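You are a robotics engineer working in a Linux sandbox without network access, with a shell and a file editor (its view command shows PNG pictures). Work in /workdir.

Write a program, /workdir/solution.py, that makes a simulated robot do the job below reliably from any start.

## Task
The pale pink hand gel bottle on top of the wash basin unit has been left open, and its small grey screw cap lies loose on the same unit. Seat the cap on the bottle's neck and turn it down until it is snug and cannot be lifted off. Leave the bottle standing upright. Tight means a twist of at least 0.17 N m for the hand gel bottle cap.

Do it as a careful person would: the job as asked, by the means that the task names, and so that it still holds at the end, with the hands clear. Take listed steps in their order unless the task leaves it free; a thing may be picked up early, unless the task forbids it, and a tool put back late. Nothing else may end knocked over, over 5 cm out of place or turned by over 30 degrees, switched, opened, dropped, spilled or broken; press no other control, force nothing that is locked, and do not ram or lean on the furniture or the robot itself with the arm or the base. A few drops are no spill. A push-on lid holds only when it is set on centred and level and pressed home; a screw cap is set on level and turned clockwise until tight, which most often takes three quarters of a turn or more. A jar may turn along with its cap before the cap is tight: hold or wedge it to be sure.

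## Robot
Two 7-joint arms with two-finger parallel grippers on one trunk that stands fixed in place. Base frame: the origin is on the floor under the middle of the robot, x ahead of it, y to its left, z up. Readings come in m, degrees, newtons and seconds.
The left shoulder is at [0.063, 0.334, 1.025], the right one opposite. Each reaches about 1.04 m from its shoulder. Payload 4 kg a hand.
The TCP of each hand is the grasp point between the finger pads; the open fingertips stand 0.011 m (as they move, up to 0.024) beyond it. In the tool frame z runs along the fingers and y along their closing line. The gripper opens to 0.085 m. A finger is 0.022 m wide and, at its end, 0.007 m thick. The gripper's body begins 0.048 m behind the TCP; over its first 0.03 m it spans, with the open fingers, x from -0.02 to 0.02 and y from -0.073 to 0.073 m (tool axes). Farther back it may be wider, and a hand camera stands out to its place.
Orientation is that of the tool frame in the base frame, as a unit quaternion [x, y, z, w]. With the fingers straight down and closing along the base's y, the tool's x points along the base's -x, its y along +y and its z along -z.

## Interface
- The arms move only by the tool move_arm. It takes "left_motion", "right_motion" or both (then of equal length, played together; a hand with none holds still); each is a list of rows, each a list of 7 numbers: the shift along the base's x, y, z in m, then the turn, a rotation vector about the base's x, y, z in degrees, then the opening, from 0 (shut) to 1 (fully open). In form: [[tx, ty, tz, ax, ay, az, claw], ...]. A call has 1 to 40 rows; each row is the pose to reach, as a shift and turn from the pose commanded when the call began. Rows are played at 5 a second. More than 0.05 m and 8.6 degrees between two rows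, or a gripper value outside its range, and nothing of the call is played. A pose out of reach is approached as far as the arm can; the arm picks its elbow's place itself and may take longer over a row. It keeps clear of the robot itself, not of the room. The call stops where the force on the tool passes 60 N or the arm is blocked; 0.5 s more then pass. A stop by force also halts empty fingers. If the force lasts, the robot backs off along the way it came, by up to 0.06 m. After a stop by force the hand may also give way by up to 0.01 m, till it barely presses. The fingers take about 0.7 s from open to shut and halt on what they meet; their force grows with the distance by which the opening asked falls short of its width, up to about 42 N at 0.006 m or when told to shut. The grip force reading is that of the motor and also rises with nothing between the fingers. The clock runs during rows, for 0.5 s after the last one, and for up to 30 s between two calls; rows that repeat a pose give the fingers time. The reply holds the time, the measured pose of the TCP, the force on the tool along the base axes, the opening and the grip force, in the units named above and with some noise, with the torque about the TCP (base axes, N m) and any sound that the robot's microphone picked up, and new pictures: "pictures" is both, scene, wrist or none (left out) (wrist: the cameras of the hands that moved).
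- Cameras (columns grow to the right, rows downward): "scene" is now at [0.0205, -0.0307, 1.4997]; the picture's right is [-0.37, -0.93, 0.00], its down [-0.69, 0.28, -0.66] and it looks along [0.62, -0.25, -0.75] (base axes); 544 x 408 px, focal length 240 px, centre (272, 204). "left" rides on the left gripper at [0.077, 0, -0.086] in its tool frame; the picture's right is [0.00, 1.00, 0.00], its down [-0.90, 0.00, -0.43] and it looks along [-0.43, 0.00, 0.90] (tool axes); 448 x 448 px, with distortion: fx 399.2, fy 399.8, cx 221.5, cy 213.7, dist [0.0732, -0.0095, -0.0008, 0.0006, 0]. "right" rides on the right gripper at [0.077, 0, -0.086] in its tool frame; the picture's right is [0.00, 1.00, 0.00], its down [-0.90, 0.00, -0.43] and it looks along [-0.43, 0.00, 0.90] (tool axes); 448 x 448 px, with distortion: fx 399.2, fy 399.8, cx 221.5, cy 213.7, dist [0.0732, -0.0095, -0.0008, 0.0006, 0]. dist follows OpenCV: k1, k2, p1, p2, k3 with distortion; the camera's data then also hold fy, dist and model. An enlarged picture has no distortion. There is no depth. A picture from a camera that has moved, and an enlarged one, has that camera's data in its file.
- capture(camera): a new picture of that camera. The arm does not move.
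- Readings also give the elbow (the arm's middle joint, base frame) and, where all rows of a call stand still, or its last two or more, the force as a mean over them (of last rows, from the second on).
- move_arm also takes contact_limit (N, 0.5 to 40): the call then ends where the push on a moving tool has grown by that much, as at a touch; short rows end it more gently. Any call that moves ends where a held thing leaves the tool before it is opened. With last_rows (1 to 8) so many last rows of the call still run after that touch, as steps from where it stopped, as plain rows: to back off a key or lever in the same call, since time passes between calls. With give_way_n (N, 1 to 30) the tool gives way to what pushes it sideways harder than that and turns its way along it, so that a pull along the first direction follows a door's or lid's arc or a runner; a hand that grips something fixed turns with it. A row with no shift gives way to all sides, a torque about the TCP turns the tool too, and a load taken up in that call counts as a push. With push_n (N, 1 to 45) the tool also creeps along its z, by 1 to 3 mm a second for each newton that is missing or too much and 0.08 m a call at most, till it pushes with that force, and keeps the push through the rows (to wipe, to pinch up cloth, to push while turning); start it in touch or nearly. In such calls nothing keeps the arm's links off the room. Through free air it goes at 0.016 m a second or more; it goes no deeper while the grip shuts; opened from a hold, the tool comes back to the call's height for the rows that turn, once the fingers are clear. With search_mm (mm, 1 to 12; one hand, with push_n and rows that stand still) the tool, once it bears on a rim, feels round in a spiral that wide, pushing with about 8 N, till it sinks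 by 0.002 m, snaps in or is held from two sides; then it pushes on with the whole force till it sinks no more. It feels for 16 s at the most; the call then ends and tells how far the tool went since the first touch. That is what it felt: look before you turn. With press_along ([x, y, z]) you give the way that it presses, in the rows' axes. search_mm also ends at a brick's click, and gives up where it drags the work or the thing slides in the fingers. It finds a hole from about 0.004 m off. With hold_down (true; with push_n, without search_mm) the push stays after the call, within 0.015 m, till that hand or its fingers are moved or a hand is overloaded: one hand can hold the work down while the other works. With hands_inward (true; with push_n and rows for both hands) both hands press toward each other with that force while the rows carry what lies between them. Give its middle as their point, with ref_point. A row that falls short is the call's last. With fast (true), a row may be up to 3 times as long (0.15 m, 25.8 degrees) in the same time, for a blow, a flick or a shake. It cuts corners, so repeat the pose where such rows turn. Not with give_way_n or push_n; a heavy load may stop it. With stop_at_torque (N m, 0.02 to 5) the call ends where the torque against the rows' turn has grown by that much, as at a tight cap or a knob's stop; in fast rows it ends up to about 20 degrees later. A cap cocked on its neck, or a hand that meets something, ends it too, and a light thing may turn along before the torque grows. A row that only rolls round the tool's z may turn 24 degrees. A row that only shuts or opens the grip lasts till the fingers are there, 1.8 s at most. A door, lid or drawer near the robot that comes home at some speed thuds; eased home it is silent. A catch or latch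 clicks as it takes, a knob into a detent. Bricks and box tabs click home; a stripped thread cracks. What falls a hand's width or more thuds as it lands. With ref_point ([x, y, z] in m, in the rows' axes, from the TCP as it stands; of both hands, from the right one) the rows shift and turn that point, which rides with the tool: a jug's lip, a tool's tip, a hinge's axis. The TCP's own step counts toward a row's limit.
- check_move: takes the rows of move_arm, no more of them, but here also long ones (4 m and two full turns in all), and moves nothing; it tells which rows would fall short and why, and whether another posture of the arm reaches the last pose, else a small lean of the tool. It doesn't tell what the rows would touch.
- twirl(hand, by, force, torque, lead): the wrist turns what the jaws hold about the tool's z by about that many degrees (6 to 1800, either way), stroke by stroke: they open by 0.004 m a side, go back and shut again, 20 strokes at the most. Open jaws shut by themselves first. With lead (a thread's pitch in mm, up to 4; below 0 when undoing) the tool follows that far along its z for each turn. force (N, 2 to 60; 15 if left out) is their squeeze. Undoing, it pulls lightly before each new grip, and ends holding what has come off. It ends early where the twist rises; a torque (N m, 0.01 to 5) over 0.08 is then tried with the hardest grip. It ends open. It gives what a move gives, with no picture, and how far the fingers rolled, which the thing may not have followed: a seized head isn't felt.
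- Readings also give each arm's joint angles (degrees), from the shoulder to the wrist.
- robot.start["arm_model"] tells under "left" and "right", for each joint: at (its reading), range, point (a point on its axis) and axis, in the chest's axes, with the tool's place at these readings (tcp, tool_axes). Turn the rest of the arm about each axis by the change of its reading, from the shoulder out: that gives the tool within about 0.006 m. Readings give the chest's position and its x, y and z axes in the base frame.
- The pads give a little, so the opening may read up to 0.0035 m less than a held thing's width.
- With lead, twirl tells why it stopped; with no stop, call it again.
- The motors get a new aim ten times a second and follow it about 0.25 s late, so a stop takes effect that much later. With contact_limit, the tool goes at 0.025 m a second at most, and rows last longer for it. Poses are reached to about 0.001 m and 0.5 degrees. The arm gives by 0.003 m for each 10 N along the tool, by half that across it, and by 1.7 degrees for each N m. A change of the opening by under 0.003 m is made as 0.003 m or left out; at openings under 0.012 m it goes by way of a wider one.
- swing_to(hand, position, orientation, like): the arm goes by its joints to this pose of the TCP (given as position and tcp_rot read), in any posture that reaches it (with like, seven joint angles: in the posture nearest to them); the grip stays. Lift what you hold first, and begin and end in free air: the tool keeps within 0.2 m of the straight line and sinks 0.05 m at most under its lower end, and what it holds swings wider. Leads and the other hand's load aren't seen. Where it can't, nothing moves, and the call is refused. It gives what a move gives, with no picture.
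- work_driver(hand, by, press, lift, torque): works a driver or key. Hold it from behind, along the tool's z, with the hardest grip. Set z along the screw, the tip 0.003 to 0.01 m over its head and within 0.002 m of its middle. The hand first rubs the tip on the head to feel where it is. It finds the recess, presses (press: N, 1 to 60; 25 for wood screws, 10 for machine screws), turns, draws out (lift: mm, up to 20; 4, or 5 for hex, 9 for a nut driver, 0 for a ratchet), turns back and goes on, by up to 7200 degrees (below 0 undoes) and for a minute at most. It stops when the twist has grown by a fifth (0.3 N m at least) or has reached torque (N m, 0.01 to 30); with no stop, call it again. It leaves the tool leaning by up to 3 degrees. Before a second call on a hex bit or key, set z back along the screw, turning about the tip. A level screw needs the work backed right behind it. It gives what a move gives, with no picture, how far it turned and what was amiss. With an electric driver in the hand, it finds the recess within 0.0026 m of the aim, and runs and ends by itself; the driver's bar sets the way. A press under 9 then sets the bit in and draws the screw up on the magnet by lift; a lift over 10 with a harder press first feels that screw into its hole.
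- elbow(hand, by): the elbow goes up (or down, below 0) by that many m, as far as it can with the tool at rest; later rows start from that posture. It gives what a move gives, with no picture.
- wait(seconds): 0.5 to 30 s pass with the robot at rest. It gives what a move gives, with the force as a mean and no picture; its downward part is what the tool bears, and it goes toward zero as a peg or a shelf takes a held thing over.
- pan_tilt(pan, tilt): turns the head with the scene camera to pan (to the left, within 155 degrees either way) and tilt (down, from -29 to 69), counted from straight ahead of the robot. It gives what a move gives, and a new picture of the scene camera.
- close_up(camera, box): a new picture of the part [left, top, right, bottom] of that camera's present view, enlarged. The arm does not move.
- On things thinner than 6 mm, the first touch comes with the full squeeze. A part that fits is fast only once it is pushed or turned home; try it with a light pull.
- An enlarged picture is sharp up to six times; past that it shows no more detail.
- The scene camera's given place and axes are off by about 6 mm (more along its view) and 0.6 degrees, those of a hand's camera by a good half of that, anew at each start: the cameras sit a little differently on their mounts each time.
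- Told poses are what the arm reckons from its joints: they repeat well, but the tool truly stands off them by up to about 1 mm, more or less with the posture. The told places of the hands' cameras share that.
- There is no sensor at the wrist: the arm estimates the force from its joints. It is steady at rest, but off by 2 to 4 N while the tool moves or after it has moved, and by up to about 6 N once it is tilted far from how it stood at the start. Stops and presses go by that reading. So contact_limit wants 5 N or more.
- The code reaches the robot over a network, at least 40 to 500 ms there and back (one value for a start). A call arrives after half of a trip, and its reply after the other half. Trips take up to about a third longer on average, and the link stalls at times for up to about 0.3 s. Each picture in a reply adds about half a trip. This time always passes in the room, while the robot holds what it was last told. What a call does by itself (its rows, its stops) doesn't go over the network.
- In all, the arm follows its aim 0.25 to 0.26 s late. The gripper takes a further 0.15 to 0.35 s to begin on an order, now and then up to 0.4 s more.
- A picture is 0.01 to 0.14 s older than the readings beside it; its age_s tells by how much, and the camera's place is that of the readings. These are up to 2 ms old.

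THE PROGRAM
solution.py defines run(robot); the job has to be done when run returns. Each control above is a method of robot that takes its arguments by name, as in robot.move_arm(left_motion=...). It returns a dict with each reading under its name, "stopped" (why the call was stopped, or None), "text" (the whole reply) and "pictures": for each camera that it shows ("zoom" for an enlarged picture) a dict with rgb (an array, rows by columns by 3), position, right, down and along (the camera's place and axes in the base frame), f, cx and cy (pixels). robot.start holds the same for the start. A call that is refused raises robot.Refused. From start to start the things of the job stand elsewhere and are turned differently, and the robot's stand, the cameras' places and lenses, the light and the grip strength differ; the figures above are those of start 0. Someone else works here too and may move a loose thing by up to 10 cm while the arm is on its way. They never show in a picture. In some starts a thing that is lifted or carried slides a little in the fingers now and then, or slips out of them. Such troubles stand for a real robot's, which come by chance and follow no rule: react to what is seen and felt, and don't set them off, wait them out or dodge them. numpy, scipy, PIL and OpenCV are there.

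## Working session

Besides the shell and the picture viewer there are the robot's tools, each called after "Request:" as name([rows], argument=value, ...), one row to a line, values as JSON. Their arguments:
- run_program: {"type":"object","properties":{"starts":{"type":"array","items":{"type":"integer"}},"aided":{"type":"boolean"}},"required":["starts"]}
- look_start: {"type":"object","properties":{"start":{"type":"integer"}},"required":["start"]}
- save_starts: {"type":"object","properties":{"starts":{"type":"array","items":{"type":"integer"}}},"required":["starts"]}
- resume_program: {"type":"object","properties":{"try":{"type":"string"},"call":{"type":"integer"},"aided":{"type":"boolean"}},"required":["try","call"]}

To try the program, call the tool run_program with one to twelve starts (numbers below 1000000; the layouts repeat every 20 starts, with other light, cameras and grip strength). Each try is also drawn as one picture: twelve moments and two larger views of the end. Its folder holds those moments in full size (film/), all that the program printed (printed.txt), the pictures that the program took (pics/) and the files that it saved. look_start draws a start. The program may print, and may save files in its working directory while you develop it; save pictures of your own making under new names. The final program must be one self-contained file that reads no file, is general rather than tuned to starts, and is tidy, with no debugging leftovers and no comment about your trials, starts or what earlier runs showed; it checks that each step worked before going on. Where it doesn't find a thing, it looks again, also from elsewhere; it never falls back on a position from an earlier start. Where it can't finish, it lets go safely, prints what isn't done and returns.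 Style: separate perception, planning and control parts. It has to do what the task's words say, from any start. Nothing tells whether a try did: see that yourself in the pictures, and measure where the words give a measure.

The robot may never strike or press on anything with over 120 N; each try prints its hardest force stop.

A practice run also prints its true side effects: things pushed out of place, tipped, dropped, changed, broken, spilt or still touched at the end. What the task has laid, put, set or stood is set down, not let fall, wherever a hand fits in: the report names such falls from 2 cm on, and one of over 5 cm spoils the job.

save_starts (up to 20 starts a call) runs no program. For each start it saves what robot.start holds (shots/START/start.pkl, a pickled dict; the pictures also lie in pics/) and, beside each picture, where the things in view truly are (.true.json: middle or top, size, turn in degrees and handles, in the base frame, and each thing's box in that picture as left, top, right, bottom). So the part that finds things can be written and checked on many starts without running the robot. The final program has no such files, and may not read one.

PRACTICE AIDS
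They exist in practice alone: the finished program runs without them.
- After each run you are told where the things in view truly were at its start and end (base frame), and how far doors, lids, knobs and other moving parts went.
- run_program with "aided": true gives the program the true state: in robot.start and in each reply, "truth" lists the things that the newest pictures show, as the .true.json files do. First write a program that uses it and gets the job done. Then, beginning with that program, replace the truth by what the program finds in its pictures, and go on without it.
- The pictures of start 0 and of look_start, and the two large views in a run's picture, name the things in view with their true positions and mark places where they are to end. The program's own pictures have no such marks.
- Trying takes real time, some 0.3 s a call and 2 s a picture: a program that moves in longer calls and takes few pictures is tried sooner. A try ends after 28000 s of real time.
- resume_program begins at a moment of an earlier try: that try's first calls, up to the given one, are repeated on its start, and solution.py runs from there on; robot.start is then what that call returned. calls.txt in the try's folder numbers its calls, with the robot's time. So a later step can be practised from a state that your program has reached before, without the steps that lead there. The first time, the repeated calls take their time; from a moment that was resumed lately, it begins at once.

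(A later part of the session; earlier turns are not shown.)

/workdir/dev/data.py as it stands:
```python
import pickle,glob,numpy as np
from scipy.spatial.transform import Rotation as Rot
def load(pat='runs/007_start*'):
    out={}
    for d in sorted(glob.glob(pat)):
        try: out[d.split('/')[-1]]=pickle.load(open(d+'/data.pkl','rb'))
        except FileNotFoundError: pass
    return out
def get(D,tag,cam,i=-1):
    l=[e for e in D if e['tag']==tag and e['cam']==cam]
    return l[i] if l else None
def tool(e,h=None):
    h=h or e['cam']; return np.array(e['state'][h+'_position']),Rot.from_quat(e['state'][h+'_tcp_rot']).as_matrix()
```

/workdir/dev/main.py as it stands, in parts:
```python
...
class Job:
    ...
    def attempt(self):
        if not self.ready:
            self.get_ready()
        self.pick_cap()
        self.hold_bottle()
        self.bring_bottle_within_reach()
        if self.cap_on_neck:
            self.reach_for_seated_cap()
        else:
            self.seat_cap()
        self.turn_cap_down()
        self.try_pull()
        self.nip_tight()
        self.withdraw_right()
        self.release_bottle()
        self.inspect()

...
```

```bash
cd /workdir; cut -c1-260 runs/008_start1/log.txt | sed 's/hold_bottle/hb/; s/bring_bottle_within_reach/bb/; s/ move_//; s/, /,/g' | head -120
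```

```text
1 t2 get_ready r[0.4,-0.3,1.1804] F[0.4,0.1,-0.8] T-0.08,-0.11 w0.0853 g0.0 b[0.669,0.052,0.894]y152t0 c[0.52,0.045,0.836]y180t0  
2 t3 get_ready r[0.4,-0.2998,1.1804] F[0.2,-0.1,-0.8] T-0.07,-0.11 w0.0512 g0.1 b[0.669,0.052,0.894]y152t0 c[0.52,0.045,0.836]y180t0  
   fit find_camera_place [0.0015,0.0023,0.006] 0.87
4 t5 get_ready swing l[0.3596,0.0995,1.1798] F[-2.0,-0.4,-1.6] T-0.07,0.05 w0.0853 g0.1 b[0.669,0.052,0.894]y152t0 c[0.52,0.045,0.836]y180t0  
5 t13 get_ready swing l[0.4997,-0.0002,1.1] F[1.0,-0.2,0.2] T-0.05,-0.23 w0.0853 g0.0 b[0.669,0.052,0.894]y152t0 c[0.52,0.045,0.836]y180t0  
6 t15 get_ready l[0.3708,0.0803,0.9599] F[1.5,-1.8,1.1] T-0.07,0.42 w0.0853 g0.1 b[0.669,0.052,0.894]y152t0 c[0.52,0.045,0.836]y180t0  
7 t16 get_ready l[0.3705,0.0801,0.9601] F[1.6,-2.4,0.9] T-0.07,0.45 w0.0512 g0.1 b[0.669,0.052,0.894]y152t0 c[0.52,0.045,0.836]y180t0  
   fit find_camera_place [0.0055,0.0049,-0.0045] 0.88
9 t19 pick_cap/survey r[0.4703,-0.0708,1.12] F[-0.4,0.5,-1.2] T-0.07,0.42 w0.0853 g0.0 b[0.669,0.052,0.894]y152t0 c[0.52,0.045,0.836]y180t0  
11 t21 pick_cap/survey r[0.5302,0.0205,1.0794] F[-0.3,-0.6,-0.8] T-0.03,0.45 w0.0853 g0.1 b[0.669,0.052,0.894]y152t0 c[0.52,0.045,0.836]y180t0  
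   fit find_bottle [0.6663,0.0531,0.8308] 0.61
13 t24 pick_cap r[0.5168,0.0456,1.0083] F[-1.0,-0.3,-0.1] T-0.12,0.47 w0.0453 g0.1 b[0.669,0.052,0.894]y152t0 c[0.52,0.045,0.836]y180t0  
15 t26 pick_cap r[0.5183,0.0461,0.9093] F[0.0,-0.8,0.3] T0.01,0.46 w0.0453 g0.1 b[0.669,0.052,0.894]y152t0 c[0.52,0.045,0.836]y180t0  
17 t27 pick_cap r[0.5178,0.0454,0.8776] F[0.4,0.1,0.6] T-0.02,0.45 w0.0453 g0.0 b[0.669,0.052,0.894]y152t0 c[0.52,0.045,0.836]y180t0  
18 t30 pick_cap r[0.5174,0.0449,0.8607] F[-1.2,0.1,-0.1] T0.11,0.47 w0.0453 g0.0 b[0.669,0.052,0.894]y152t0 c[0.52,0.045,0.836]y180t0  
19 t31 pick_cap r[0.5175,0.0449,0.8607] F[-1.2,0.1,0.1] T0.08,0.49 w0.0304 g44.8 b[0.669,0.052,0.894]y152t0 c[0.52,0.045,0.836]y180t0  
20 t33 pick_cap r[0.5171,0.0447,0.9009] F[0.3,-0.6,-2.0] T-0.09,0.45 w0.0304 g45.1 b[0.669,0.052,0.894]y152t0 c[0.52,0.045,0.876]y180t0  
21 t35 pick_cap r[0.5169,-0.1342,0.9064] F[-1.1,0.5,0.4] T-0.09,0.48 w0.0304 g44.7 b[0.669,0.052,0.894]y152t0 c[0.52,-0.134,0.882]y180t0  
   fit find_bottle_again [0.6668,0.0531,0.8286] 0.62
23 t37 hb l[0.5369,0.0539,0.9047] F[-0.1,0.0,0.8] T-0.1,-0.04 w0.0853 g0.1 b[0.669,0.052,0.894]y152t0 c[0.52,-0.134,0.882]y179t0  
   fit find_bottle_again [0.6685,0.0527,0.828] 0.64
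25 t39 hb l[0.6133,0.052,0.9065] F[0.3,-2.2,1.4] T-0.11,0.13 w0.0853 g0.0 b[0.669,0.052,0.894]y152t0 c[0.52,-0.134,0.882]y179t0  
   fit find_bottle_again [0.6686,0.0522,0.8289] 0.65
27 t41 hb l[0.6687,0.052,0.9053] F[1.4,-1.0,1.3] T-0.09,0.09 w0.0853 g0.0 b[0.669,0.052,0.894]y152t0 c[0.52,-0.134,0.882]y179t0  
   fit measure_bottle [0.6686,0.0519,0.8281] 0.49
29 t42 hb l[0.6685,0.052,0.9052] F[1.6,-1.2,1.3] T-0.09,0.11 w0.0853 g0.1 b[0.669,0.052,0.894]y152t0 c[0.52,-0.134,0.882]y179t0  
30 t44 hb l[0.6681,0.0521,0.9053] F[1.2,-1.2,1.1] T-0.1,0.11 w0.0542 g42.8 b[0.669,0.052,0.895]y152t0 c[0.52,-0.134,0.882]y179t0  
31 t45 bb/carry_bottle l[0.668,0.052,0.9076] F[2.3,-1.5,-0.6] T-0.09,0.04 w0.0542 g42.6 b[0.669,0.052,0.897]y152t0 c[0.52,-0.134,0.882]y179t0  
32 t47 bb/carry_bottle l[0.5772,0.0527,0.9084] F[0.7,-2.7,-1.1] T-0.11,0.17 w0.0542 g43.5 b[0.578,0.052,0.898]y152t0 c[0.52,-0.134,0.882]y179t0  
33 t49 bb/carry_bottle l[0.5771,0.0526,0.9053] F[1.5,-3.0,1.6] T-0.1,0.4 w0.0542 g42.4 b[0.578,0.052,0.895]y152t0 c[0.52,-0.134,0.882]y179t0 stopped in row 6 (left hand): the force on the tool changed by as much 
   fit measure_bottle [0.5783,0.0526,0.8276] 0.51
35 t51 seat_cap r[0.5481,-0.108,1.0044] F[-0.3,-0.2,-0.6] T0.05,0.42 w0.0304 g45.2 b[0.578,0.052,0.895]y152t0 c[0.551,-0.108,0.98]y180t0  
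36 t54 seat_cap r[0.5786,0.0529,1.0042] F[-2.3,-0.5,0.4] T0.0,0.37 w0.0304 g44.4 b[0.578,0.052,0.895]y152t0 c[0.581,0.052,0.979]y179t0  
   fit measure_cap [0.5812,0.0527,0.9807] 0.73
38 t55 seat_cap r[0.5756,0.0528,0.9966] F[-1.2,-1.3,0.2] T0.09,0.41 w0.0304 g44.5 b[0.578,0.052,0.895]y152t0 c[0.578,0.052,0.972]y179t0  
   fit measure_bottle [0.5779,0.0527,0.8278] 0.53
   fit measure_cap [0.5823,0.0532,0.9701] 0.63
40 t56 seat_cap r[0.5706,0.0526,0.9956] F[0.2,-0.2,-0.4] T0.05,0.38 w0.0304 g45.2 b[0.578,0.052,0.895]y152t0 c[0.573,0.052,0.971]y179t0  
   fit measure_bottle [0.5779,0.0527,0.8278] 0.53
   fit measure_cap [0.5731,0.0527,0.9706] 0.69
42 t58 seat_cap r[0.5757,0.0529,0.9959] F[-0.9,0.5,-0.1] T0.08,0.38 w0.0304 g44.9 b[0.578,0.052,0.895]y152t0 c[0.578,0.053,0.971]y179t0  
   fit measure_bottle [0.5783,0.0526,0.8275] 0.53
   fit measure_cap [0.5783,0.053,0.9706] 0.71
44 t60 seat_cap r[0.5755,0.0532,0.9843] F[-0.9,1.0,0.8] T0.09,0.29 w0.0304 g44.2 b[0.578,0.053,0.895]y152t0 c[0.578,0.053,0.96]y179t0 stopped in row 10 (right hand): the force on the tool changed by as mu 
   fit measure_bottle [0.5781,0.0527,0.8275] 0.44
   fit measure_cap [0.5778,0.0528,0.9592] 0.71
   fit measure_bottle [0.5781,0.0529,0.8276] 0.44
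   fit measure_cap [0.5778,0.0528,0.9592] 0.72
47 t63 turn_cap_down/straddle_cap r[0.5755,0.0532,0.9843] F[-0.8,1.2,0.2] T0.1,0.31 w0.0453 g0.1 b[0.578,0.052,0.895]y152t0 c[0.578,0.052,0.96]y180t0  
48 t63 turn_cap_down/straddle_cap r[0.5753,0.0532,0.9843] F[-0.3,0.1,-0.2] T0.03,0.3 w0.0453 g0.1 b[0.578,0.052,0.895]y152t0 c[0.578,0.052,0.96]y179t0  
   fit measure_cap [0.5782,0.0531,0.9608] 0.76
50 t65 turn_cap_down/straddle_cap r[0.5789,0.0521,0.9786] F[-1.3,0.8,0.6] T0.03,0.3 w0.0453 g0.0 b[0.578,0.052,0.895]y152t0 c[0.578,0.052,0.96]y180t0  
51 t85 turn_cap_down/twirl twirl r[0.5793,0.0524,0.9765] F[0.2,0.0,-0.3] T0.05,0.06 w0.0453 g0.1 b[0.578,0.052,0.895]y152t0 c[0.578,0.052,0.957]y-89t0 the twist at the wrist rose to the torque asked for ['fingers rolled: 263.0','strokes: 3']
52 t86 turn_cap_down/straddle_cap r[0.5793,0.0524,0.9766] F[0.2,-0.1,-0.5] T0.04,0.05 w0.0453 g0.2 b[0.578,0.052,0.895]y152t0 c[0.578,0.052,0.957]y-89t0  
53 t90 turn_cap_down/straddle_cap r[0.5794,0.0524,0.9767] F[-1.8,0.1,0.3] T0.02,0.09 w0.0453 g0.0 b[0.578,0.052,0.895]y152t0 c[0.578,0.052,0.957]y-89t0  ['right hand out of reach,approached as far as the arm can: row 18 (row 18: the arm would me
   fit measure_cap [0.5792,0.0525,0.9582] 0.71
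55 t91 turn_cap_down/straddle_cap r[0.5793,0.0524,0.9768] F[-1.7,0.0,0.2] T0.03,0.05 w0.0453 g0.1 b[0.578,0.052,0.895]y152t0 c[0.578,0.052,0.957]y-89t0  ['right hand out of reach,approached as far as the arm can: row 1 (row 1: the arm would meet
   fit measure_bottle [0.5779,0.0527,0.8279] 0.42
   fit measure_cap [0.5777,0.0523,0.9562] 0.75
57 t93 try_pull r[0.5791,0.0528,0.977] F[-2.3,1.3,1.1] T0.04,0.03 w0.0304 g44.7 b[0.578,0.052,0.895]y152t0 c[0.578,0.052,0.957]y-89t0  
   fit measure_bottle [0.5783,0.0526,0.8275] 0.42
   fit measure_cap [0.5787,0.0519,0.956] 0.65
59 t95 try_pull r[0.5794,0.0528,0.9776] F[-1.0,1.3,-3.9] T0.0,0.12 w0.0304 g44.8 b[0.578,0.052,0.895]y152t0 c[0.578,0.052,0.957]y-89t0  
   fit measure_bottle [0.5785,0.0524,0.828] 0.43
   fit measure_cap [0.5787,0.0519,0.9567] 0.65
61 t96 try_pull r[0.5796,0.0531,0.9768] F[-1.3,0.8,0.5] T0.04,0.21 w0.0304 g44.6 b[0.578,0.052,0.895]y152t0 c[0.578,0.052,0.957]y-89t0  
62 t98 nip_tight r[0.5796,0.0527,0.9768] F[-1.8,1.5,-0.5] T0.1,0.12 w0.0304 g44.9 b[0.578,0.052,0.895]y152t0 c[0.578,0.052,0.957]y-89t0  
63 t99 nip_tight r[0.5796,0.0527,0.9768] F[-1.5,1.4,-0.5] T0.09,0.14 w0.0304 g44.9 b[0.578,0.052,0.895]y152t0 c[0.578,0.052,0.957]y-89t0  
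64 t100 nip_tight r[0.5796,0.0528,0.9768] F[-1.5,1.5,-0.6] T0.1,0.09 w0.0304 g45.3 b[0.578,0.052,0.895]y152t0 c[0.578,0.052,0.957]y-89t0  
65 t101 nip_tight r[0.5796,0.0528,0.9768] F[-1.4,1.4,-0.5] T0.1,0.16 w0.0304 g44.5 b[0.578,0.052,0.895]y152t0 c[0.578,0.052,0.957]y-89t0  
66 t102 nip_tight r[0.5796,0.0528,0.9768] F[-1.6,1.5,-0.5] T0.08,0.18 w0.0304 g44.9 b[0.578,0.052,0.895]y152t0 c[0.578,0.052,0.957]y-89t0  
67 t104 nip_tight r[0.5796,0.0528,0.9768] F[-1.4,1.6,-0.4] T0.1,0.13 w0.0304 g45.1 b[0.578,0.052,0.895]y152t0 c[0.578,0.052,0.957]y-89t0  
68 t105 nip_tight r[0.5796,0.0528,0.9768] F[-1.3,1.6,-0.5] T0.1,0.14 w0.0304 g44.8 b[0.578,0.052,0.895]y152t0 c[0.578,0.052,0.957]y-89t0  
69 t106 nip_tight r[0.5796,0.0528,0.9768] F[-1.4,1.6,-0.4] T0.08,0.14 w0.0304 g44.4 b[0.578,0.052,0.895]y152t0 c[0.578,0.052,0.957]y-89t0  
70 t107 nip_tight r[0.5796,0.0528,0.9768] F[-1.6,1.5,-0.4] T0.09,0.13 w0.0304 g44.4 b[0.578,0.052,0.895]y152t0 c[0.578,0.052,0.957]y-89t0  
71 t108 nip_tight r[0.5796,0.0528,0.9768] F[-1.5,1.6,-0.5] T0.07,0.15 w0.0304 g45.3 b[0.578,0.052,0.895]y152t0 c[0.578,0.052,0.957]y-89t0  
72 t110 nip_tight r[0.5796,0.0528,0.9768] F[-1.6,1.4,-0.6] T0.1,0.14 w0.0304 g44.9 b[0.578,0.052,0.895]y152t0 c[0.578,0.052,0.957]y-89t0  
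73 t111 nip_tight r[0.5796,0.0528,0.9768] F[-1.6,1.5,-0.6] T0.09,0.13 w0.0304 g44.9 b[0.578,0.052,0.895]y152t0 c[0.578,0.052,0.957]y-89t0  
74 t112 let_go/withdraw_right r[0.5796,0.0528,0.9768] F[-1.3,0.0,-0.1] T0.02,0.27 w0.0453 g0.0 b[0.578,0.053,0.895]y152t0 c[0.578,0.053,0.957]y-89t0  
75 t114 let_go/withdraw_right r[0.5794,0.0527,1.0051] F[-0.3,-0.8,-0.8] T0.04,0.25 w0.0453 g0.1 b[0.578,0.053,0.895]y152t0 c[0.578,0.053,0.957]y-89t0  
76 t114 let_go/withdraw_right r[0.5775,0.0425,1.0045] F[-1.6,0.5,0.3] T0.01,0.35 w0.0453 g0.1 b[0.578,0.052,0.895]y152t0 c[0.578,0.052,0.957]y-89t0  ['right hand out of reach,approached as far as the arm can: row 1 (row 1: the arm would meet the
77 t115 let_go/release_bottle/carry_bottle l[0.5771,0.0526,0.9081] F[1.1,-2.3,-0.2] T0.01,-0.03 w0.0542 g43.1 b[0.578,0.052,0.897]y152t0 c[0.578,0.052,0.959]y-89t0  
78 t117 let_go/release_bottle/carry_bottle l[0.655,0.0453,0.9115] F[-29.2,-5.0,3.9] T-0.62,0.72 w0.0542 g42.7 b[0.657,0.045,0.901]y152t4 c[0.653,0.045,0.963]y-88t4  
79 t120 let_go/release_bottle/carry_bottle l[0.655,0.0457,0.9094] F[-3.4,-0.1,-0.4] T-0.09,0.0 w0.0539 g42.7 b[0.657,0.046,0.899]y152t4 c[0.652,0.045,0.961]y-88t4 stopped in row 8 (left hand): the force on the tool changed by as much 
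80 t121 let_go/release_bottle l[0.6545,0.0456,0.9099] F[-2.4,-0.2,0.8] T-0.01,0.02 w0.0853 g0.0 b[0.663,0.049,0.895]y152t1 c[0.664,0.048,0.957]y-88t1  
81 t122 let_go/release_bottle/back_out l[0.6533,0.0463,0.9096] F[1.0,-2.4,0.3] T0.01,0.4 w0.0853 g0.0 b[0.661,0.049,0.895]y152t0 c[0.661,0.049,0.957]y-88t0 stopped in row 2 (left hand): the arm was blocked (hand on the other a ['stops so far: 1']
82 t125 let_go/rest_left l[0.3701,0.0802,0.9606] F[1.5,-2.2,0.5] T0.05,0.54 w0.0853 g0.1 b[0.661,0.049,0.895]y152t0 c[0.661,0.049,0.957]y-88t0  ['stops so far: 1']
83 t128 pick_cap/survey r[0.5106,-0.0337,1.0812] F[-0.5,0.1,-1.8] T-0.09,0.27 w0.0853 g0.0 b[0.661,0.049,0.895]y152t0 c[0.661,0.049,0.957]y-88t0  ['right hand out of reach,approached as far as the arm can: row 5 (row 5: the arm would meet the ot
84 t130 let_go/withdraw_right r[0.5107,-0.034,1.0804] F[-1.1,0.8,0.7] T-0.02,0.26 w0.0453 g0.0 b[0.661,0.049,0.895]y152t0 c[0.661,0.049,0.957]y-88t0  ['stops so far: 1']
85 t131 let_go/release_bottle l[0.3698,0.0805,0.9598] F[1.0,-1.6,0.5] T-0.04,0.27 w0.0853 g0.1 b[0.661,0.049,0.895]y152t0 c[0.661,0.049,0.957]y-88t0  ['stops so far: 1']
86 t132 pick_cap/survey r[0.5107,-0.034,1.0804] F[-1.0,0.6,0.8] T-0.06,0.27 w0.0853 g0.0 b[0.661,0.049,0.895]y152t0 c[0.661,0.049,0.957]y-88t0  ['right hand out of reach,approached as far as the arm can: row 1 (row 1: the arm would meet the othe
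87 t133 let_go/withdraw_right r[0.5106,-0.034,1.0804] F[-1.1,0.8,0.7] T-0.04,0.29 w0.0453 g0.0 b[0.661,0.049,0.895]y152t0 c[0.661,0.049,0.957]y-88t0  ['stops so far: 1']
88 t134 let_go/release_bottle l[0.3698,0.0805,0.9598] F[1.0,-1.6,0.3] T-0.03,0.27 w0.0853 g0.0 b[0.661,0.049,0.895]y152t0 c[0.661,0.049,0.957]y-88t0  ['stops so far: 1']
89 t136 pick_cap/survey r[0.5107,-0.034,1.0804] F[-1.0,0.7,0.7] T-0.03,0.27 w0.0853 g0.1 b[0.661,0.049,0.895]y152t0 c[0.661,0.049,0.957]y-88t0  ['right hand out of reach,approached as far as the arm can: row 1 (row 1: the arm would meet the othe
90 t137 let_go/withdraw_right r[0.5107,-0.034,1.0804] F[-1.0,0.7,0.8] T-0.05,0.28 w0.0453 g0.0 b[0.661,0.049,0.895]y152t0 c[0.661,0.049,0.957]y-88t0  ['stops so far: 1']
91 t138 let_go/release_bottle l[0.3698,0.0805,0.9598] F[1.0,-1.6,0.5] T-0.02,0.27 w0.0853 g0.0 b[0.661,0.049,0.895]y152t0 c[0.661,0.049,0.957]y-88t0  ['stops so far: 1']
```

```bash
cd /workdir; sed -n '/^53 /p' runs/008_start1/log.txt | cut -c200-700; python - <<'EOF'
import sys; sys.path.insert(0,'dev')
from data import *
for k,D in load().items():
    a,b=get(D,'down','left')['state'],get(D,'tight','left')['state']
    print(k,a['right_joint angles'],b['right_joint angles'][6],np.round((Rot.from_quat(b['right_tcp_rot'])*Rot.from_quat(a['right_tcp_rot']).inv()).as_rotvec(degrees=True)[2]),get(D,'pre','left')['state']['left_joint angles'][3:],a['left_joint angles'][3:])
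s=pickle.load(open('shots/0/start.pkl','rb')); print(s['arm_model']['right']['range'])
EOF
```

```text
ached as far as the arm can: row 18 (row 18: the arm would meet the other arm; short by 0.0 m and 10.0 degrees)']
007_start12 [28.5, 52.4, -7.7, 35.8, 6.4, 92.0, 147.2] -49.6 154.0 [119.6, -64.7, -75.4, -2.6] [111.9, -57.0, -70.8, -1.0]
007_start13 [34.1, 52.4, -8.9, 36.1, 6.8, 92.0, 140.6] 113.8 -26.0 [128.3, -58.5, -79.6, -11.9] [124.6, -54.4, -77.3, -11.3]
007_start14 [28.0, 54.7, -31.2, 35.8, 25.2, 93.6, 134.4] -62.9 152.0 [132.9, -68.9, -81.7, -14.3] [123.6, -54.7, -76.2, -10.9]
007_start15 [29.7, 52.6, -3.8, 35.3, 2.9, 92.3, 148.1] -51.3 152.0 [114.2, -58.8, -72.1, 0.0] [112.4, -57.0, -70.9, -0.5]
007_start16 [27.9, 55.0, -32.0, 35.3, 25.7, 93.8, 134.5] -62.1 153.0 [131.6, -66.7, -81.1, -13.4] [124.0, -54.1, -76.5, -11.5]
007_start17 [20.7, 56.2, -40.1, 35.2, 32.5, 95.1, 137.5] -58.3 153.0 [123.2, -71.3, -79.0, -4.0] [112.3, -57.0, -71.2, -1.2]
007_start18 [28.5, 54.4, -28.7, 35.7, 23.2, 93.2, 135.4] -62.4 152.0 [131.6, -67.1, -81.4, -13.3] [123.5, -54.2, -76.6, -10.7]
007_start20 [24.3, 49.2, -7.7, 42.6, 5.8, 88.4, 150.5] -46.5 152.0 [114.9, -74.6, -77.3, 4.6] [103.8, -61.7, -67.9, 6.5]
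007_start21 [31.5, 52.9, -16.5, 36.2, 13.0, 92.0, 138.8] 57.3 -85.0 [127.8, -59.5, -79.5, -11.2] [123.5, -54.5, -76.8, -10.5]
007_start22 [29.1, 52.5, -8.0, 35.9, 6.3, 92.1, 146.2] -51.9 153.0 [115.9, -58.3, -72.8, -1.5] [113.5, -56.7, -71.6, -1.8]
007_start28 [28.8, 54.9, -29.7, 33.7, 24.0, 94.8, 135.2] -62.3 153.0 [128.1, -60.0, -78.9, -11.4] [123.7, -54.3, -76.9, -10.7]
007_start39 [28.1, 54.9, -31.5, 33.4, 25.5, 95.5, 135.1] -61.7 154.0 [122.7, -54.3, -75.7, -8.4] [123.2, -54.1, -76.8, -10.2]
[[-175.0, 175.0], [-126.0, 126.0], [-175.0, 175.0], [2.0, 145.0], [-175.0, 175.0], [-117.0, 117.0], [-175.0, 175.0]]
```

View /workdir/runs/008_start17/film.png

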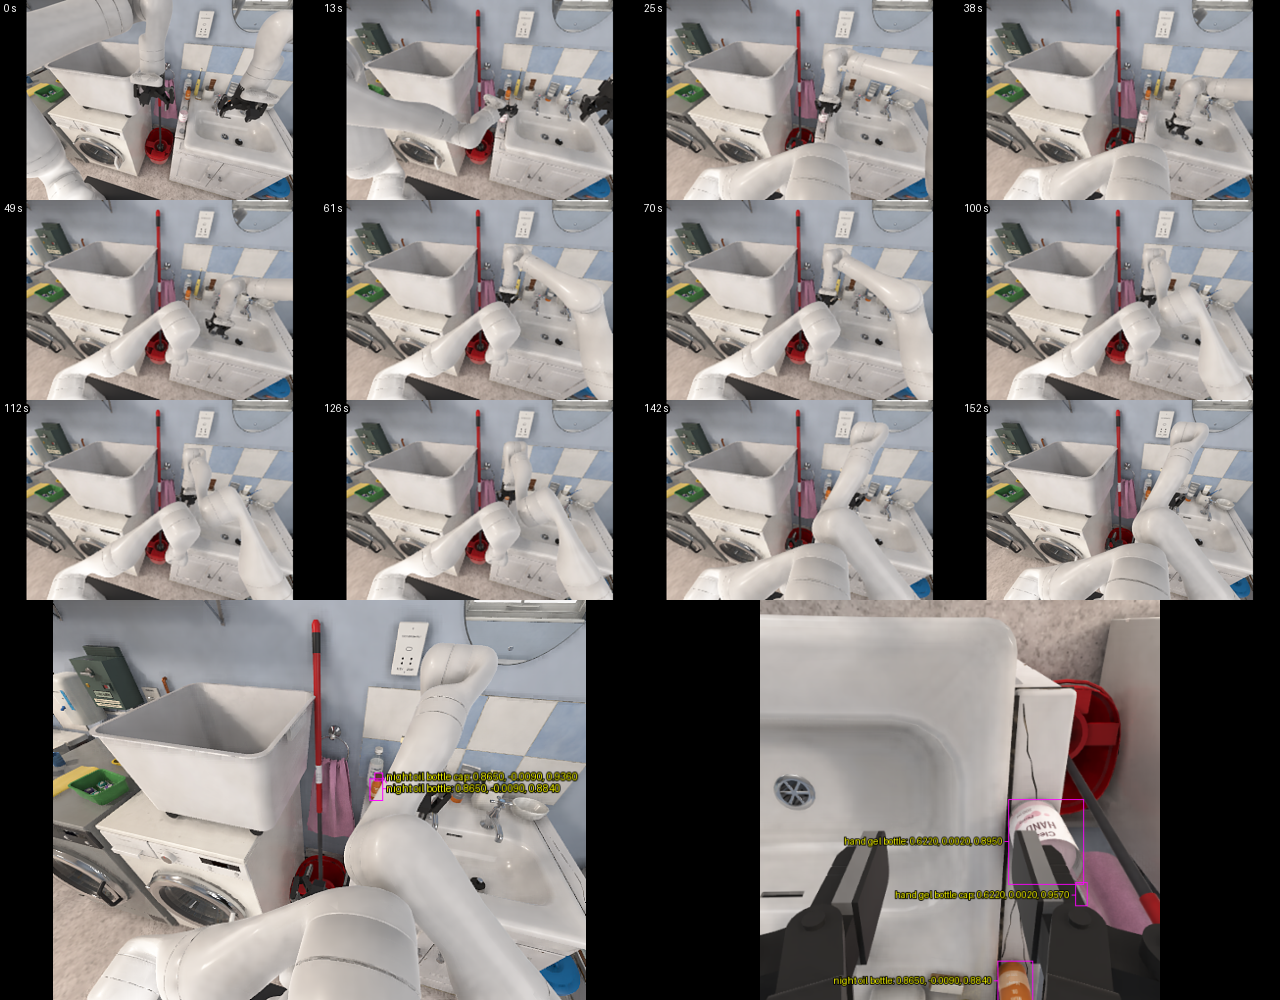

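```bash
cd /workdir && wc -l dev/main.py dev/harness.py && cat dev/main.py | sed -n 1,420p
```

```text
  764 dev/main.py
   37 dev/harness.py
  801 total
"""Screws the loose grey cap onto the open hand gel bottle.

The right hand picks the cap up from above and the left hand holds the bottle
from the front. The left hand's camera lines the cap up with the neck; the right
hand seats it, turns it down, tries it with a light pull and nips it tight.

Lengths are in metres and places in the base frame unless said otherwise. The
place of the cap is its centre, that of the bottle is the middle of its foot.
"""
import cv2
import numpy as np
from scipy.spatial.transform import Rotation

X, Y, Z = np.eye(3)

# The cap.
CAP_RADIUS, CAP_FACE_RADIUS, CAP_HEIGHT = 0.0153, 0.0147, 0.0158
THREAD_PITCH_MM = 3.7

# The bottle; heights count from its foot.
BODY_RADIUS, LABEL_BOTTOM, LABEL_TOP = 0.0288, 0.0176, 0.0829
GEL_RADIUS, GEL_BOTTOM, GEL_TOP = 0.0263, 0.0025, 0.072
COLLAR_RADIUS, COLLAR_BORE, COLLAR_BOTTOM, COLLAR_TOP = 0.015, 0.0116, 0.1151, 0.1168

# Height of the cap over the bottle's foot: on the rim, in the thread's start, turned home.
CAP_ON_RIM, CAP_SEATED, CAP_HOME = 0.141, 0.132, 0.129

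# The hands: full opening, and the camera's design place and axes in the tool frame.
FULL_OPENING = 0.085
CAMERA_PLACE = np.array([0.077, 0.0, -0.086])
CAMERA_AXES = Rotation.from_euler("zy", [90, -25.5], degrees=True).as_matrix()

# The light strip that each finger pad shows to the camera, at the opening named first.
STRIP_OPENING = 0.051
STRIP_X, STRIP_INSIDE, STRIP_OUTSIDE, STRIP_REAR, STRIP_TIP = 0.011, 0.0015, 0.0066, -0.017, 0.0184


class Setback(Exception):
    """A step did not work; the text says how."""


def unit(vector):
    return vector / np.linalg.norm(vector, axis=-1, keepdims=True)


def distance(a, b):
    return float(np.linalg.norm(a - b))


# --------------------------------------------------------------------------------------
# Perception
# --------------------------------------------------------------------------------------

class View:
    """A hand camera's picture, free of distortion, with the place that it was taken from.

    Its tones are log brightness, red over green and blue over green, each counted from
    the picture's white, so that exposure and colour cast drop out.
    """

    def __init__(self, picture, tool_position, tool_axes, camera_place):
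        self.eye = tool_position + tool_axes @ camera_place
        self.axes = tool_axes @ CAMERA_AXES
        self.focal = picture["f"]
        self.lens = np.array([[picture["f"], 0, picture["cx"]],
                              [0, picture["fy"], picture["cy"]],
                              [0, 0, 1]])
        self.size = picture["rgb"].shape[1::-1]
        maps = cv2.initUndistortRectifyMap(self.lens, np.array(picture["dist"]), None,
                                           self.lens, self.size, cv2.CV_32FC1)
        rgb = cv2.remap(picture["rgb"], *maps, cv2.INTER_CUBIC, borderMode=cv2.BORDER_REPLICATE)
        red, green, blue = cv2.split(np.log(cv2.GaussianBlur(np.float32(rgb), (0, 0), 0.7) + 20))
        tones = np.dstack([(red + green + blue) / 3, red - green, blue - green])
        brightest = tones[..., 0] >= np.quantile(tones[..., 0], 0.85)
        self.tones = tones - np.median(tones[brightest], axis=0)

    def project(self, points):
        scaled = (points - self.eye) @ self.axes @ self.lens.T
        return scaled[..., :2] / np.maximum(scaled[..., 2:], 1e-3)

    def rays(self, pixels):
        scaled = np.column_stack([pixels, np.ones(len(pixels))])
        return unit(scaled @ np.linalg.inv(self.lens).T @ self.axes.T)

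    def tones_at(self, pixels):
        columns, rows = np.float32(np.moveaxis(pixels, -1, 0))
        return cv2.remap(self.tones, columns, rows, cv2.INTER_LINEAR, borderMode=cv2.BORDER_REPLICATE)


# An outline is a table of edge points. A row holds the point, the edge's direction and
# the change of tone that is expected toward the edge's right-hand side in the picture.
ANY_CHANGE, LIGHTER, PINKER = np.zeros(3), np.array([1.0, 0, 0]), np.array([0, 2.0, 0])


def line(start, end, count, change=ANY_CHANGE):
    start, end = np.array(start), np.array(end)
    return np.hstack([np.linspace(start, end, count), np.tile([*unit(end - start), *change], (count, 1))])


def arc(radius, height, start, end, count, change=ANY_CHANGE):
    angles = start + (end - start) * (np.arange(count) + 0.5) / count
    cos, sin, zero = np.cos(angles), np.sin(angles), np.zeros(count)
    return np.column_stack([radius * cos, radius * sin, zero + height, -sin, cos, zero,
                            np.tile(change, (count, 1))])


def facing_angles(eye, radius):
    """The angles between which an upright cylinder round the origin faces the eye."""
    middle = np.arctan2(eye[1], eye[0])
    half = np.arccos(radius / max(np.hypot(eye[0], eye[1]), radius))
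    return middle - half, middle + half


def near_arc(eye, radius, height, count, change=ANY_CHANGE):
    start, end = facing_angles(eye, radius)
    margin = 0.05 * (end - start)
    return arc(radius, height, start + margin, end - margin, count, change)


def far_arc(eye, radius, height, count, change=ANY_CHANGE):
    start, end = facing_angles(eye, radius)
    return arc(radius, height, end, start + 2 * np.pi, count, change)


def flanks(eye, radius, bottom, top, count):
    feet = [radius * np.array([np.cos(angle), np.sin(angle), 0]) for angle in facing_angles(eye, radius)]
    return np.vstack([line(foot + bottom * Z, foot + top * Z, count) for foot in feet])


def cap_outline(eye):
    half = CAP_HEIGHT / 2
    return np.vstack([far_arc(eye, CAP_FACE_RADIUS, half, 28),
                      near_arc(eye, CAP_FACE_RADIUS, half, 10),
                      near_arc(eye, CAP_RADIUS, -half, 20),
                      flanks(eye, CAP_RADIUS, -0.8 * half, 0.8 * half, 6)])


def bottle_outline(eye):
    return np.vstack([far_arc(eye, COLLAR_RADIUS, COLLAR_TOP, 18),
                      near_arc(eye, COLLAR_RADIUS, COLLAR_BOTTOM, 16),
                      near_arc(eye, COLLAR_BORE, COLLAR_TOP, 10),
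                      far_arc(eye, COLLAR_BORE, COLLAR_BOTTOM, 12),
                      far_arc(eye, GEL_RADIUS, GEL_TOP, 24, -PINKER),
                      near_arc(eye, BODY_RADIUS, LABEL_TOP, 16, -PINKER),
                      near_arc(eye, BODY_RADIUS, LABEL_BOTTOM, 10, PINKER),
                      near_arc(eye, GEL_RADIUS, GEL_BOTTOM, 10, -PINKER),
                      flanks(eye, BODY_RADIUS, LABEL_BOTTOM, LABEL_TOP, 8)])


def strips_outline(opening):
    """The light strips of both finger pads, in the tool frame."""
    parts = []
    for side in (-1, 1):
        inner, outer = side * (opening / 2 + STRIP_INSIDE), side * (opening / 2 + STRIP_OUTSIDE)
        inset, change = side * 0.0007, side * LIGHTER
        parts += [
            line([STRIP_X, inner, STRIP_REAR + 0.002], [STRIP_X, inner, STRIP_TIP - 0.003], 20, change),
            line([STRIP_X, outer, STRIP_TIP - 0.011], [STRIP_X, outer, STRIP_REAR + 0.002], 12, change),
            line([STRIP_X, outer - inset, STRIP_REAR], [STRIP_X, inner + inset, STRIP_REAR], 8, change),
            line([STRIP_X - 0.001, inner + inset, STRIP_TIP], [STRIP_X - 0.001, outer - inset, STRIP_TIP], 5)]
    return np.vstack(parts)


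def lattice(reach, step):
    """Offsets that fill a box of the given half sizes."""
    counts = np.round(np.broadcast_to(reach, 3) / step)
    return step * np.stack(np.meshgrid(*[np.arange(-n, n + 1) for n in counts]), axis=-1).reshape(-1, 3)


def edge_scores(view, outline_from, places, step):
    """How well the picture's edges bear an outline out at each place, from 0 to 1."""
    middle = places.mean(axis=0)
    points, directions, expected = np.hsplit(outline_from(view.eye - middle), 3)
    along = unit(view.project(middle + points + 1e-4 * directions) - view.project(middle + points))
    gap = max(1.3, 0.6 * step * view.focal / distance(view.eye, middle))
    across = gap * np.column_stack([-along[:, 1], along[:, 0]])
    scores = []
    for batch in np.array_split(places, len(places) // 4000 + 1):
        pixels = view.project(batch[:, None] + points)
        change = view.tones_at(pixels + across) - view.tones_at(pixels - across)
        strength = np.where(expected.any(axis=1), np.maximum((change * expected).sum(axis=-1), 0),
                            np.linalg.norm(change, axis=-1))
        in_view = ((pixels > 1) & (pixels < np.array(view.size) - 2)).all(axis=-1)
        scores.append((in_view * strength / (strength + 0.06)).mean(axis=1))
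    return np.concatenate(scores)


def fit_outline(views, outline_from, places, step, least_score):
    """The best of the places for an outline, refined; None if even that one fits badly."""
    while True:
        scores = np.mean([edge_scores(view, outline_from, places, step) for view in views], axis=0)
        best = places[scores.argmax()]
        if step < 0.00015:
            return best if scores.max() >= least_score else None
        places, step = best + lattice(2 * step, step / 2), step / 2


def find_camera_place(picture, opening):
    """Where a hand's camera truly sits in the tool frame, from its view of its own finger pads."""
    view = View(picture, np.zeros(3), np.eye(3), CAMERA_PLACE)
    shift = fit_outline([view], lambda eye: strips_outline(opening),
                        lattice([0.009, 0.009, 0.016], 0.001), 0.001, least_score=0.7)
    return None if shift is None else CAMERA_PLACE - shift


def fit_circle(points):
    """Centre, radius and mean relative error of a circle through most of the points."""
    weights = np.ones(len(points))
    terms, squares = np.column_stack([2 * points, weights]), (points ** 2).sum(axis=1)
    for _ in range(5):
        *centre, rest = np.linalg.lstsq(terms * weights[:, None], squares * weights, rcond=None)[0]
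        radius = np.sqrt(rest + np.dot(centre, centre))
        errors = np.linalg.norm(points - centre, axis=1) / radius - 1
        weights = 1 / np.hypot(1, errors / 0.03)
    return centre, radius, np.abs(errors).mean()


def grey_discs(view):
    """Level discs of plain grey, each as its offset from the eye and its radius per metre of drop."""
    light, red, blue = cv2.split(cv2.GaussianBlur(view.tones, (0, 0), 0.9))
    slope = np.hypot(cv2.Sobel(light, -1, 1, 0), cv2.Sobel(light, -1, 0, 1)) / 8
    plain = slope < max(0.006, 2.2 * np.quantile(slope, 0.25))
    grey = (light > -0.85) & (light < -0.15) & (np.abs(red + 0.02) < 0.05) & (np.abs(blue - 0.02) < 0.05)
    mask = cv2.morphologyEx(cv2.medianBlur(np.uint8(plain & grey), 5), cv2.MORPH_OPEN,
                            cv2.getStructuringElement(cv2.MORPH_ELLIPSE, (11, 11)))
    discs = []
    for contour in cv2.findContours(mask, cv2.RETR_EXTERNAL, cv2.CHAIN_APPROX_NONE)[0]:
        rays = view.rays(contour[:, 0])
        if len(rays) >= 40 and rays[:, 2].max() < -0.2:
            centre, radius, error = fit_circle(rays[:, :2] / -rays[:, 2:])
            if error < 0.08:
                discs.append((np.array([*centre, -1.0]), radius))
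    return discs


def crossing(sightings):
    """The point nearest to the sightings' rays, or None unless each shows a cap's face there."""
    flats = [np.eye(3) - np.outer(unit(ray), unit(ray)) for _, ray, _ in sightings]
    point = np.linalg.lstsq(sum(flats), sum(flat @ eye for flat, (eye, _, _) in zip(flats, sightings)),
                            rcond=None)[0]
    for flat, (eye, _, radius) in zip(flats, sightings):
        size = radius * (eye[2] - point[2]) / CAP_FACE_RADIUS
        if np.linalg.norm(flat @ (point - eye)) > 0.004 or not 0.7 < size < 1.02:
            return None
    return point


def find_cap(views):
    """The upright cap that the last view shows together with most of the earlier ones, or None."""
    earlier = [(view.eye, *disc) for view in views[-2::-1] for disc in grey_discs(view)]
    best = []
    for disc in grey_discs(views[-1]):
        agreeing = [(views[-1].eye, *disc)]
        for sighting in earlier:
            if crossing(agreeing + [sighting]) is not None:
                agreeing.append(sighting)
        best = max(best, agreeing, key=len)
    if len(best) < 2:
        return None
    eye, ray, _ = best[0]
    return eye + ray * (eye[2] - crossing(best)[2]) - CAP_HEIGHT / 2 * Z


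def pink_patches(view):
    """The two largest patches of pale pink, each as its ray and how far away the gel would be at most."""
    light, red, blue = cv2.split(view.tones)
    mask = cv2.medianBlur(np.uint8((light > -0.4) & (red > 0.07) & (red < 0.2) & (blue > 0) & (blue < 0.15)), 5)
    patches = []
    for _ in range(2):
        _, radius, _, pixel = cv2.minMaxLoc(cv2.distanceTransform(mask, cv2.DIST_L2, 5))
        if radius >= 8:
            patches.append((view.rays([pixel])[0], GEL_RADIUS * view.focal / radius))
            cv2.circle(mask, pixel, int(2 * radius), 0, cv2.FILLED)
    return patches


def find_bottle(views):
    """The upright bottle that all the views show from above, or None."""
    for view in views[::-1]:
        for ray, farthest in pink_patches(view):
            feet = view.eye + np.outer(np.arange(0.45 * farthest, farthest, 0.003), ray) - GEL_TOP * Z
            places = (feet[:, None] + lattice([0.014, 0.014, 0], 0.002)).reshape(-1, 3)
            bottle = fit_outline(views, bottle_outline, places, 0.002, least_score=0.48)
            if bottle is not None:
                return bottle
    return None


def find_bottle_again(view, last_seen):
    """The bottle from the side, anywhere that it may have been moved to on its surface, or None."""
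    return fit_outline([view], bottle_outline, last_seen + lattice([0.11, 0.11, 0], 0.002), 0.002, least_score=0.48)


def measure_bottle(view, expected, reach):
    """The bottle close to the camera, which shows its upper half only, or None."""
    return fit_outline([view], bottle_outline, expected + lattice(reach, 0.001), 0.001, least_score=0.36)


def measure_cap(view, expected, reach):
    """The level cap close to the camera, or None."""
    return fit_outline([view], cap_outline, expected + lattice(reach, 0.0006), 0.0006, least_score=0.56)


# --------------------------------------------------------------------------------------
# Planning
# --------------------------------------------------------------------------------------

def sideways(yaw, pitch):
    """A hand that points ahead with its camera on top, turned left by yaw and down by pitch."""
    return Rotation.from_euler("ZYZ", [yaw, 90 + pitch, 180], degrees=True)


DOWNWARD = Rotation.from_quat([0, 1, 0, 0])
FORWARD = sideways(0, 4)

# The left arm's way into the posture with a level hand: position, orientation, joint angles.
LEFT_SWINGS = [([0.36, 0.10, 1.18], DOWNWARD, [36, 9, 0, 72, 0, 99, 143]),
               ([0.50, 0.00, 1.10], sideways(-22, 15), [55, 13, 9, 132, -30, -42, 16])]
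LEFT_REST = np.array([0.37, 0.08, 0.96])
RIGHT_REST = np.array([0.40, -0.30, 1.18])

# From these the right hand's camera covers the space ahead, the middle first.
SURVEY_STATIONS = np.array([[0.47, -0.07, 1.12], [0.53, 0.02, 1.08], [0.57, -0.10, 1.08],
                            [0.55, -0.22, 1.06], [0.47, -0.28, 1.06], [0.56, -0.36, 1.06],
                            [0.42, -0.16, 1.10], [0.44, 0.00, 1.14]])

RIGHT_SHOULDER = np.array([0.063, -0.334, 1.025])
WRIST_BEHIND_TCP, WRIST_REACH = 0.309, 0.705

CAP_GRIP_DEPTH = 0.018        # from the TCP down to the cap, with the pads well over its side
CAP_CLEAR_OPENING = 0.045
BOTTLE_GRIP_HEIGHT = 0.077    # high on the straight part, where the camera sees over the neck
BOTTLE_GRIP_OPENING = 0.046
BOTTLE_STANDOFFS = (0.13, 0.055)
OVER_BOTTLE = 0.177           # TCP height over the foot at which the right hand and the cap clear the neck

TWIRL_TORQUE = 0.25           # N m, where turning stroke by stroke ends
FINAL_TORQUE = 0.35           # N m, twice what counts as tight, since the torque is only estimated


def is_on_neck(cap, bottle):
    return distance(cap, bottle + CAP_SEATED * Z) < 0.015


def waiting_place(cap):
    """Where the right hand keeps the cap, low and out of the left hand's way."""
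    return cap - 0.18 * Y + 0.064 * Z


def bottle_grip(bottle, standoff=0.0):
    return bottle + BOTTLE_GRIP_HEIGHT * Z - standoff * X


def beside_neck(bottle):
    return bottle - 0.03 * X - 0.16 * Y + OVER_BOTTLE * Z


def working_place(bottle):
    """The bottle's place, drawn as far toward the robot as the upright right hand needs."""
    _, across, up = bottle + (OVER_BOTTLE + WRIST_BEHIND_TCP) * Z - RIGHT_SHOULDER
    farthest = RIGHT_SHOULDER[0] + np.sqrt(max(WRIST_REACH ** 2 - across ** 2 - up ** 2, 0))
    return bottle - max(bottle[0] - farthest, 0) * X


def straight_rows(shift, turn, opening, step):
    """Rows for move_arm that make a shift and a turn (a rotation vector in degrees) evenly."""
    count = int(max(1, np.ceil(np.linalg.norm(shift) / step), np.ceil(np.linalg.norm(turn) / 7.5)))
    return [[*(np.r_[shift, turn] * row / count).tolist(), opening / FULL_OPENING] for row in range(1, count + 1)]


# --------------------------------------------------------------------------------------
# Control
# --------------------------------------------------------------------------------------

class Link:
    """The robot with its latest readings."""

    def __init__(self, robot):
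        self.robot = robot
        self.readings = robot.start

    def call(self, control, **arguments):
        """Runs a control and returns why it stopped, or None."""
        try:
            self.readings = getattr(self.robot, control)(**arguments)
        except self.robot.Refused as refusal:
            raise Setback(f"{control} was refused: {refusal}") from refusal
        return self.readings["stopped"]


class Hand:
    """One arm with its gripper and its camera."""

    def __init__(self, link, side):
        self.link, self.side = link, side
        self.opening = FULL_OPENING
        self.camera_place = None

    def reading(self, name):
        return self.link.readings[f"{self.side}_{name}"]

    @property
    def position(self):
        return np.array(self.reading("position"))

    @property
    def rotation(self):
        return Rotation.from_quat(self.reading("tcp_rot"))

    def holds(self, radius):
        """Whether the fingers press on something of that radius; the pads give a little."""
        width = self.reading("width")
        return width > self.opening + 0.003 and -0.006 < width - 2 * radius < 0.002

    def play(self, rows, **options):
        return self.link.call("move_arm", **{f"{self.side}_motion": rows}, pictures="none", **options)

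    def shift(self, offset, turn=(0, 0, 0), step=0.02, rest=0):
        """Moves through free air by an offset and a turn, then rests for so many rows."""
        rows = straight_rows(offset, turn, self.opening, step)
```

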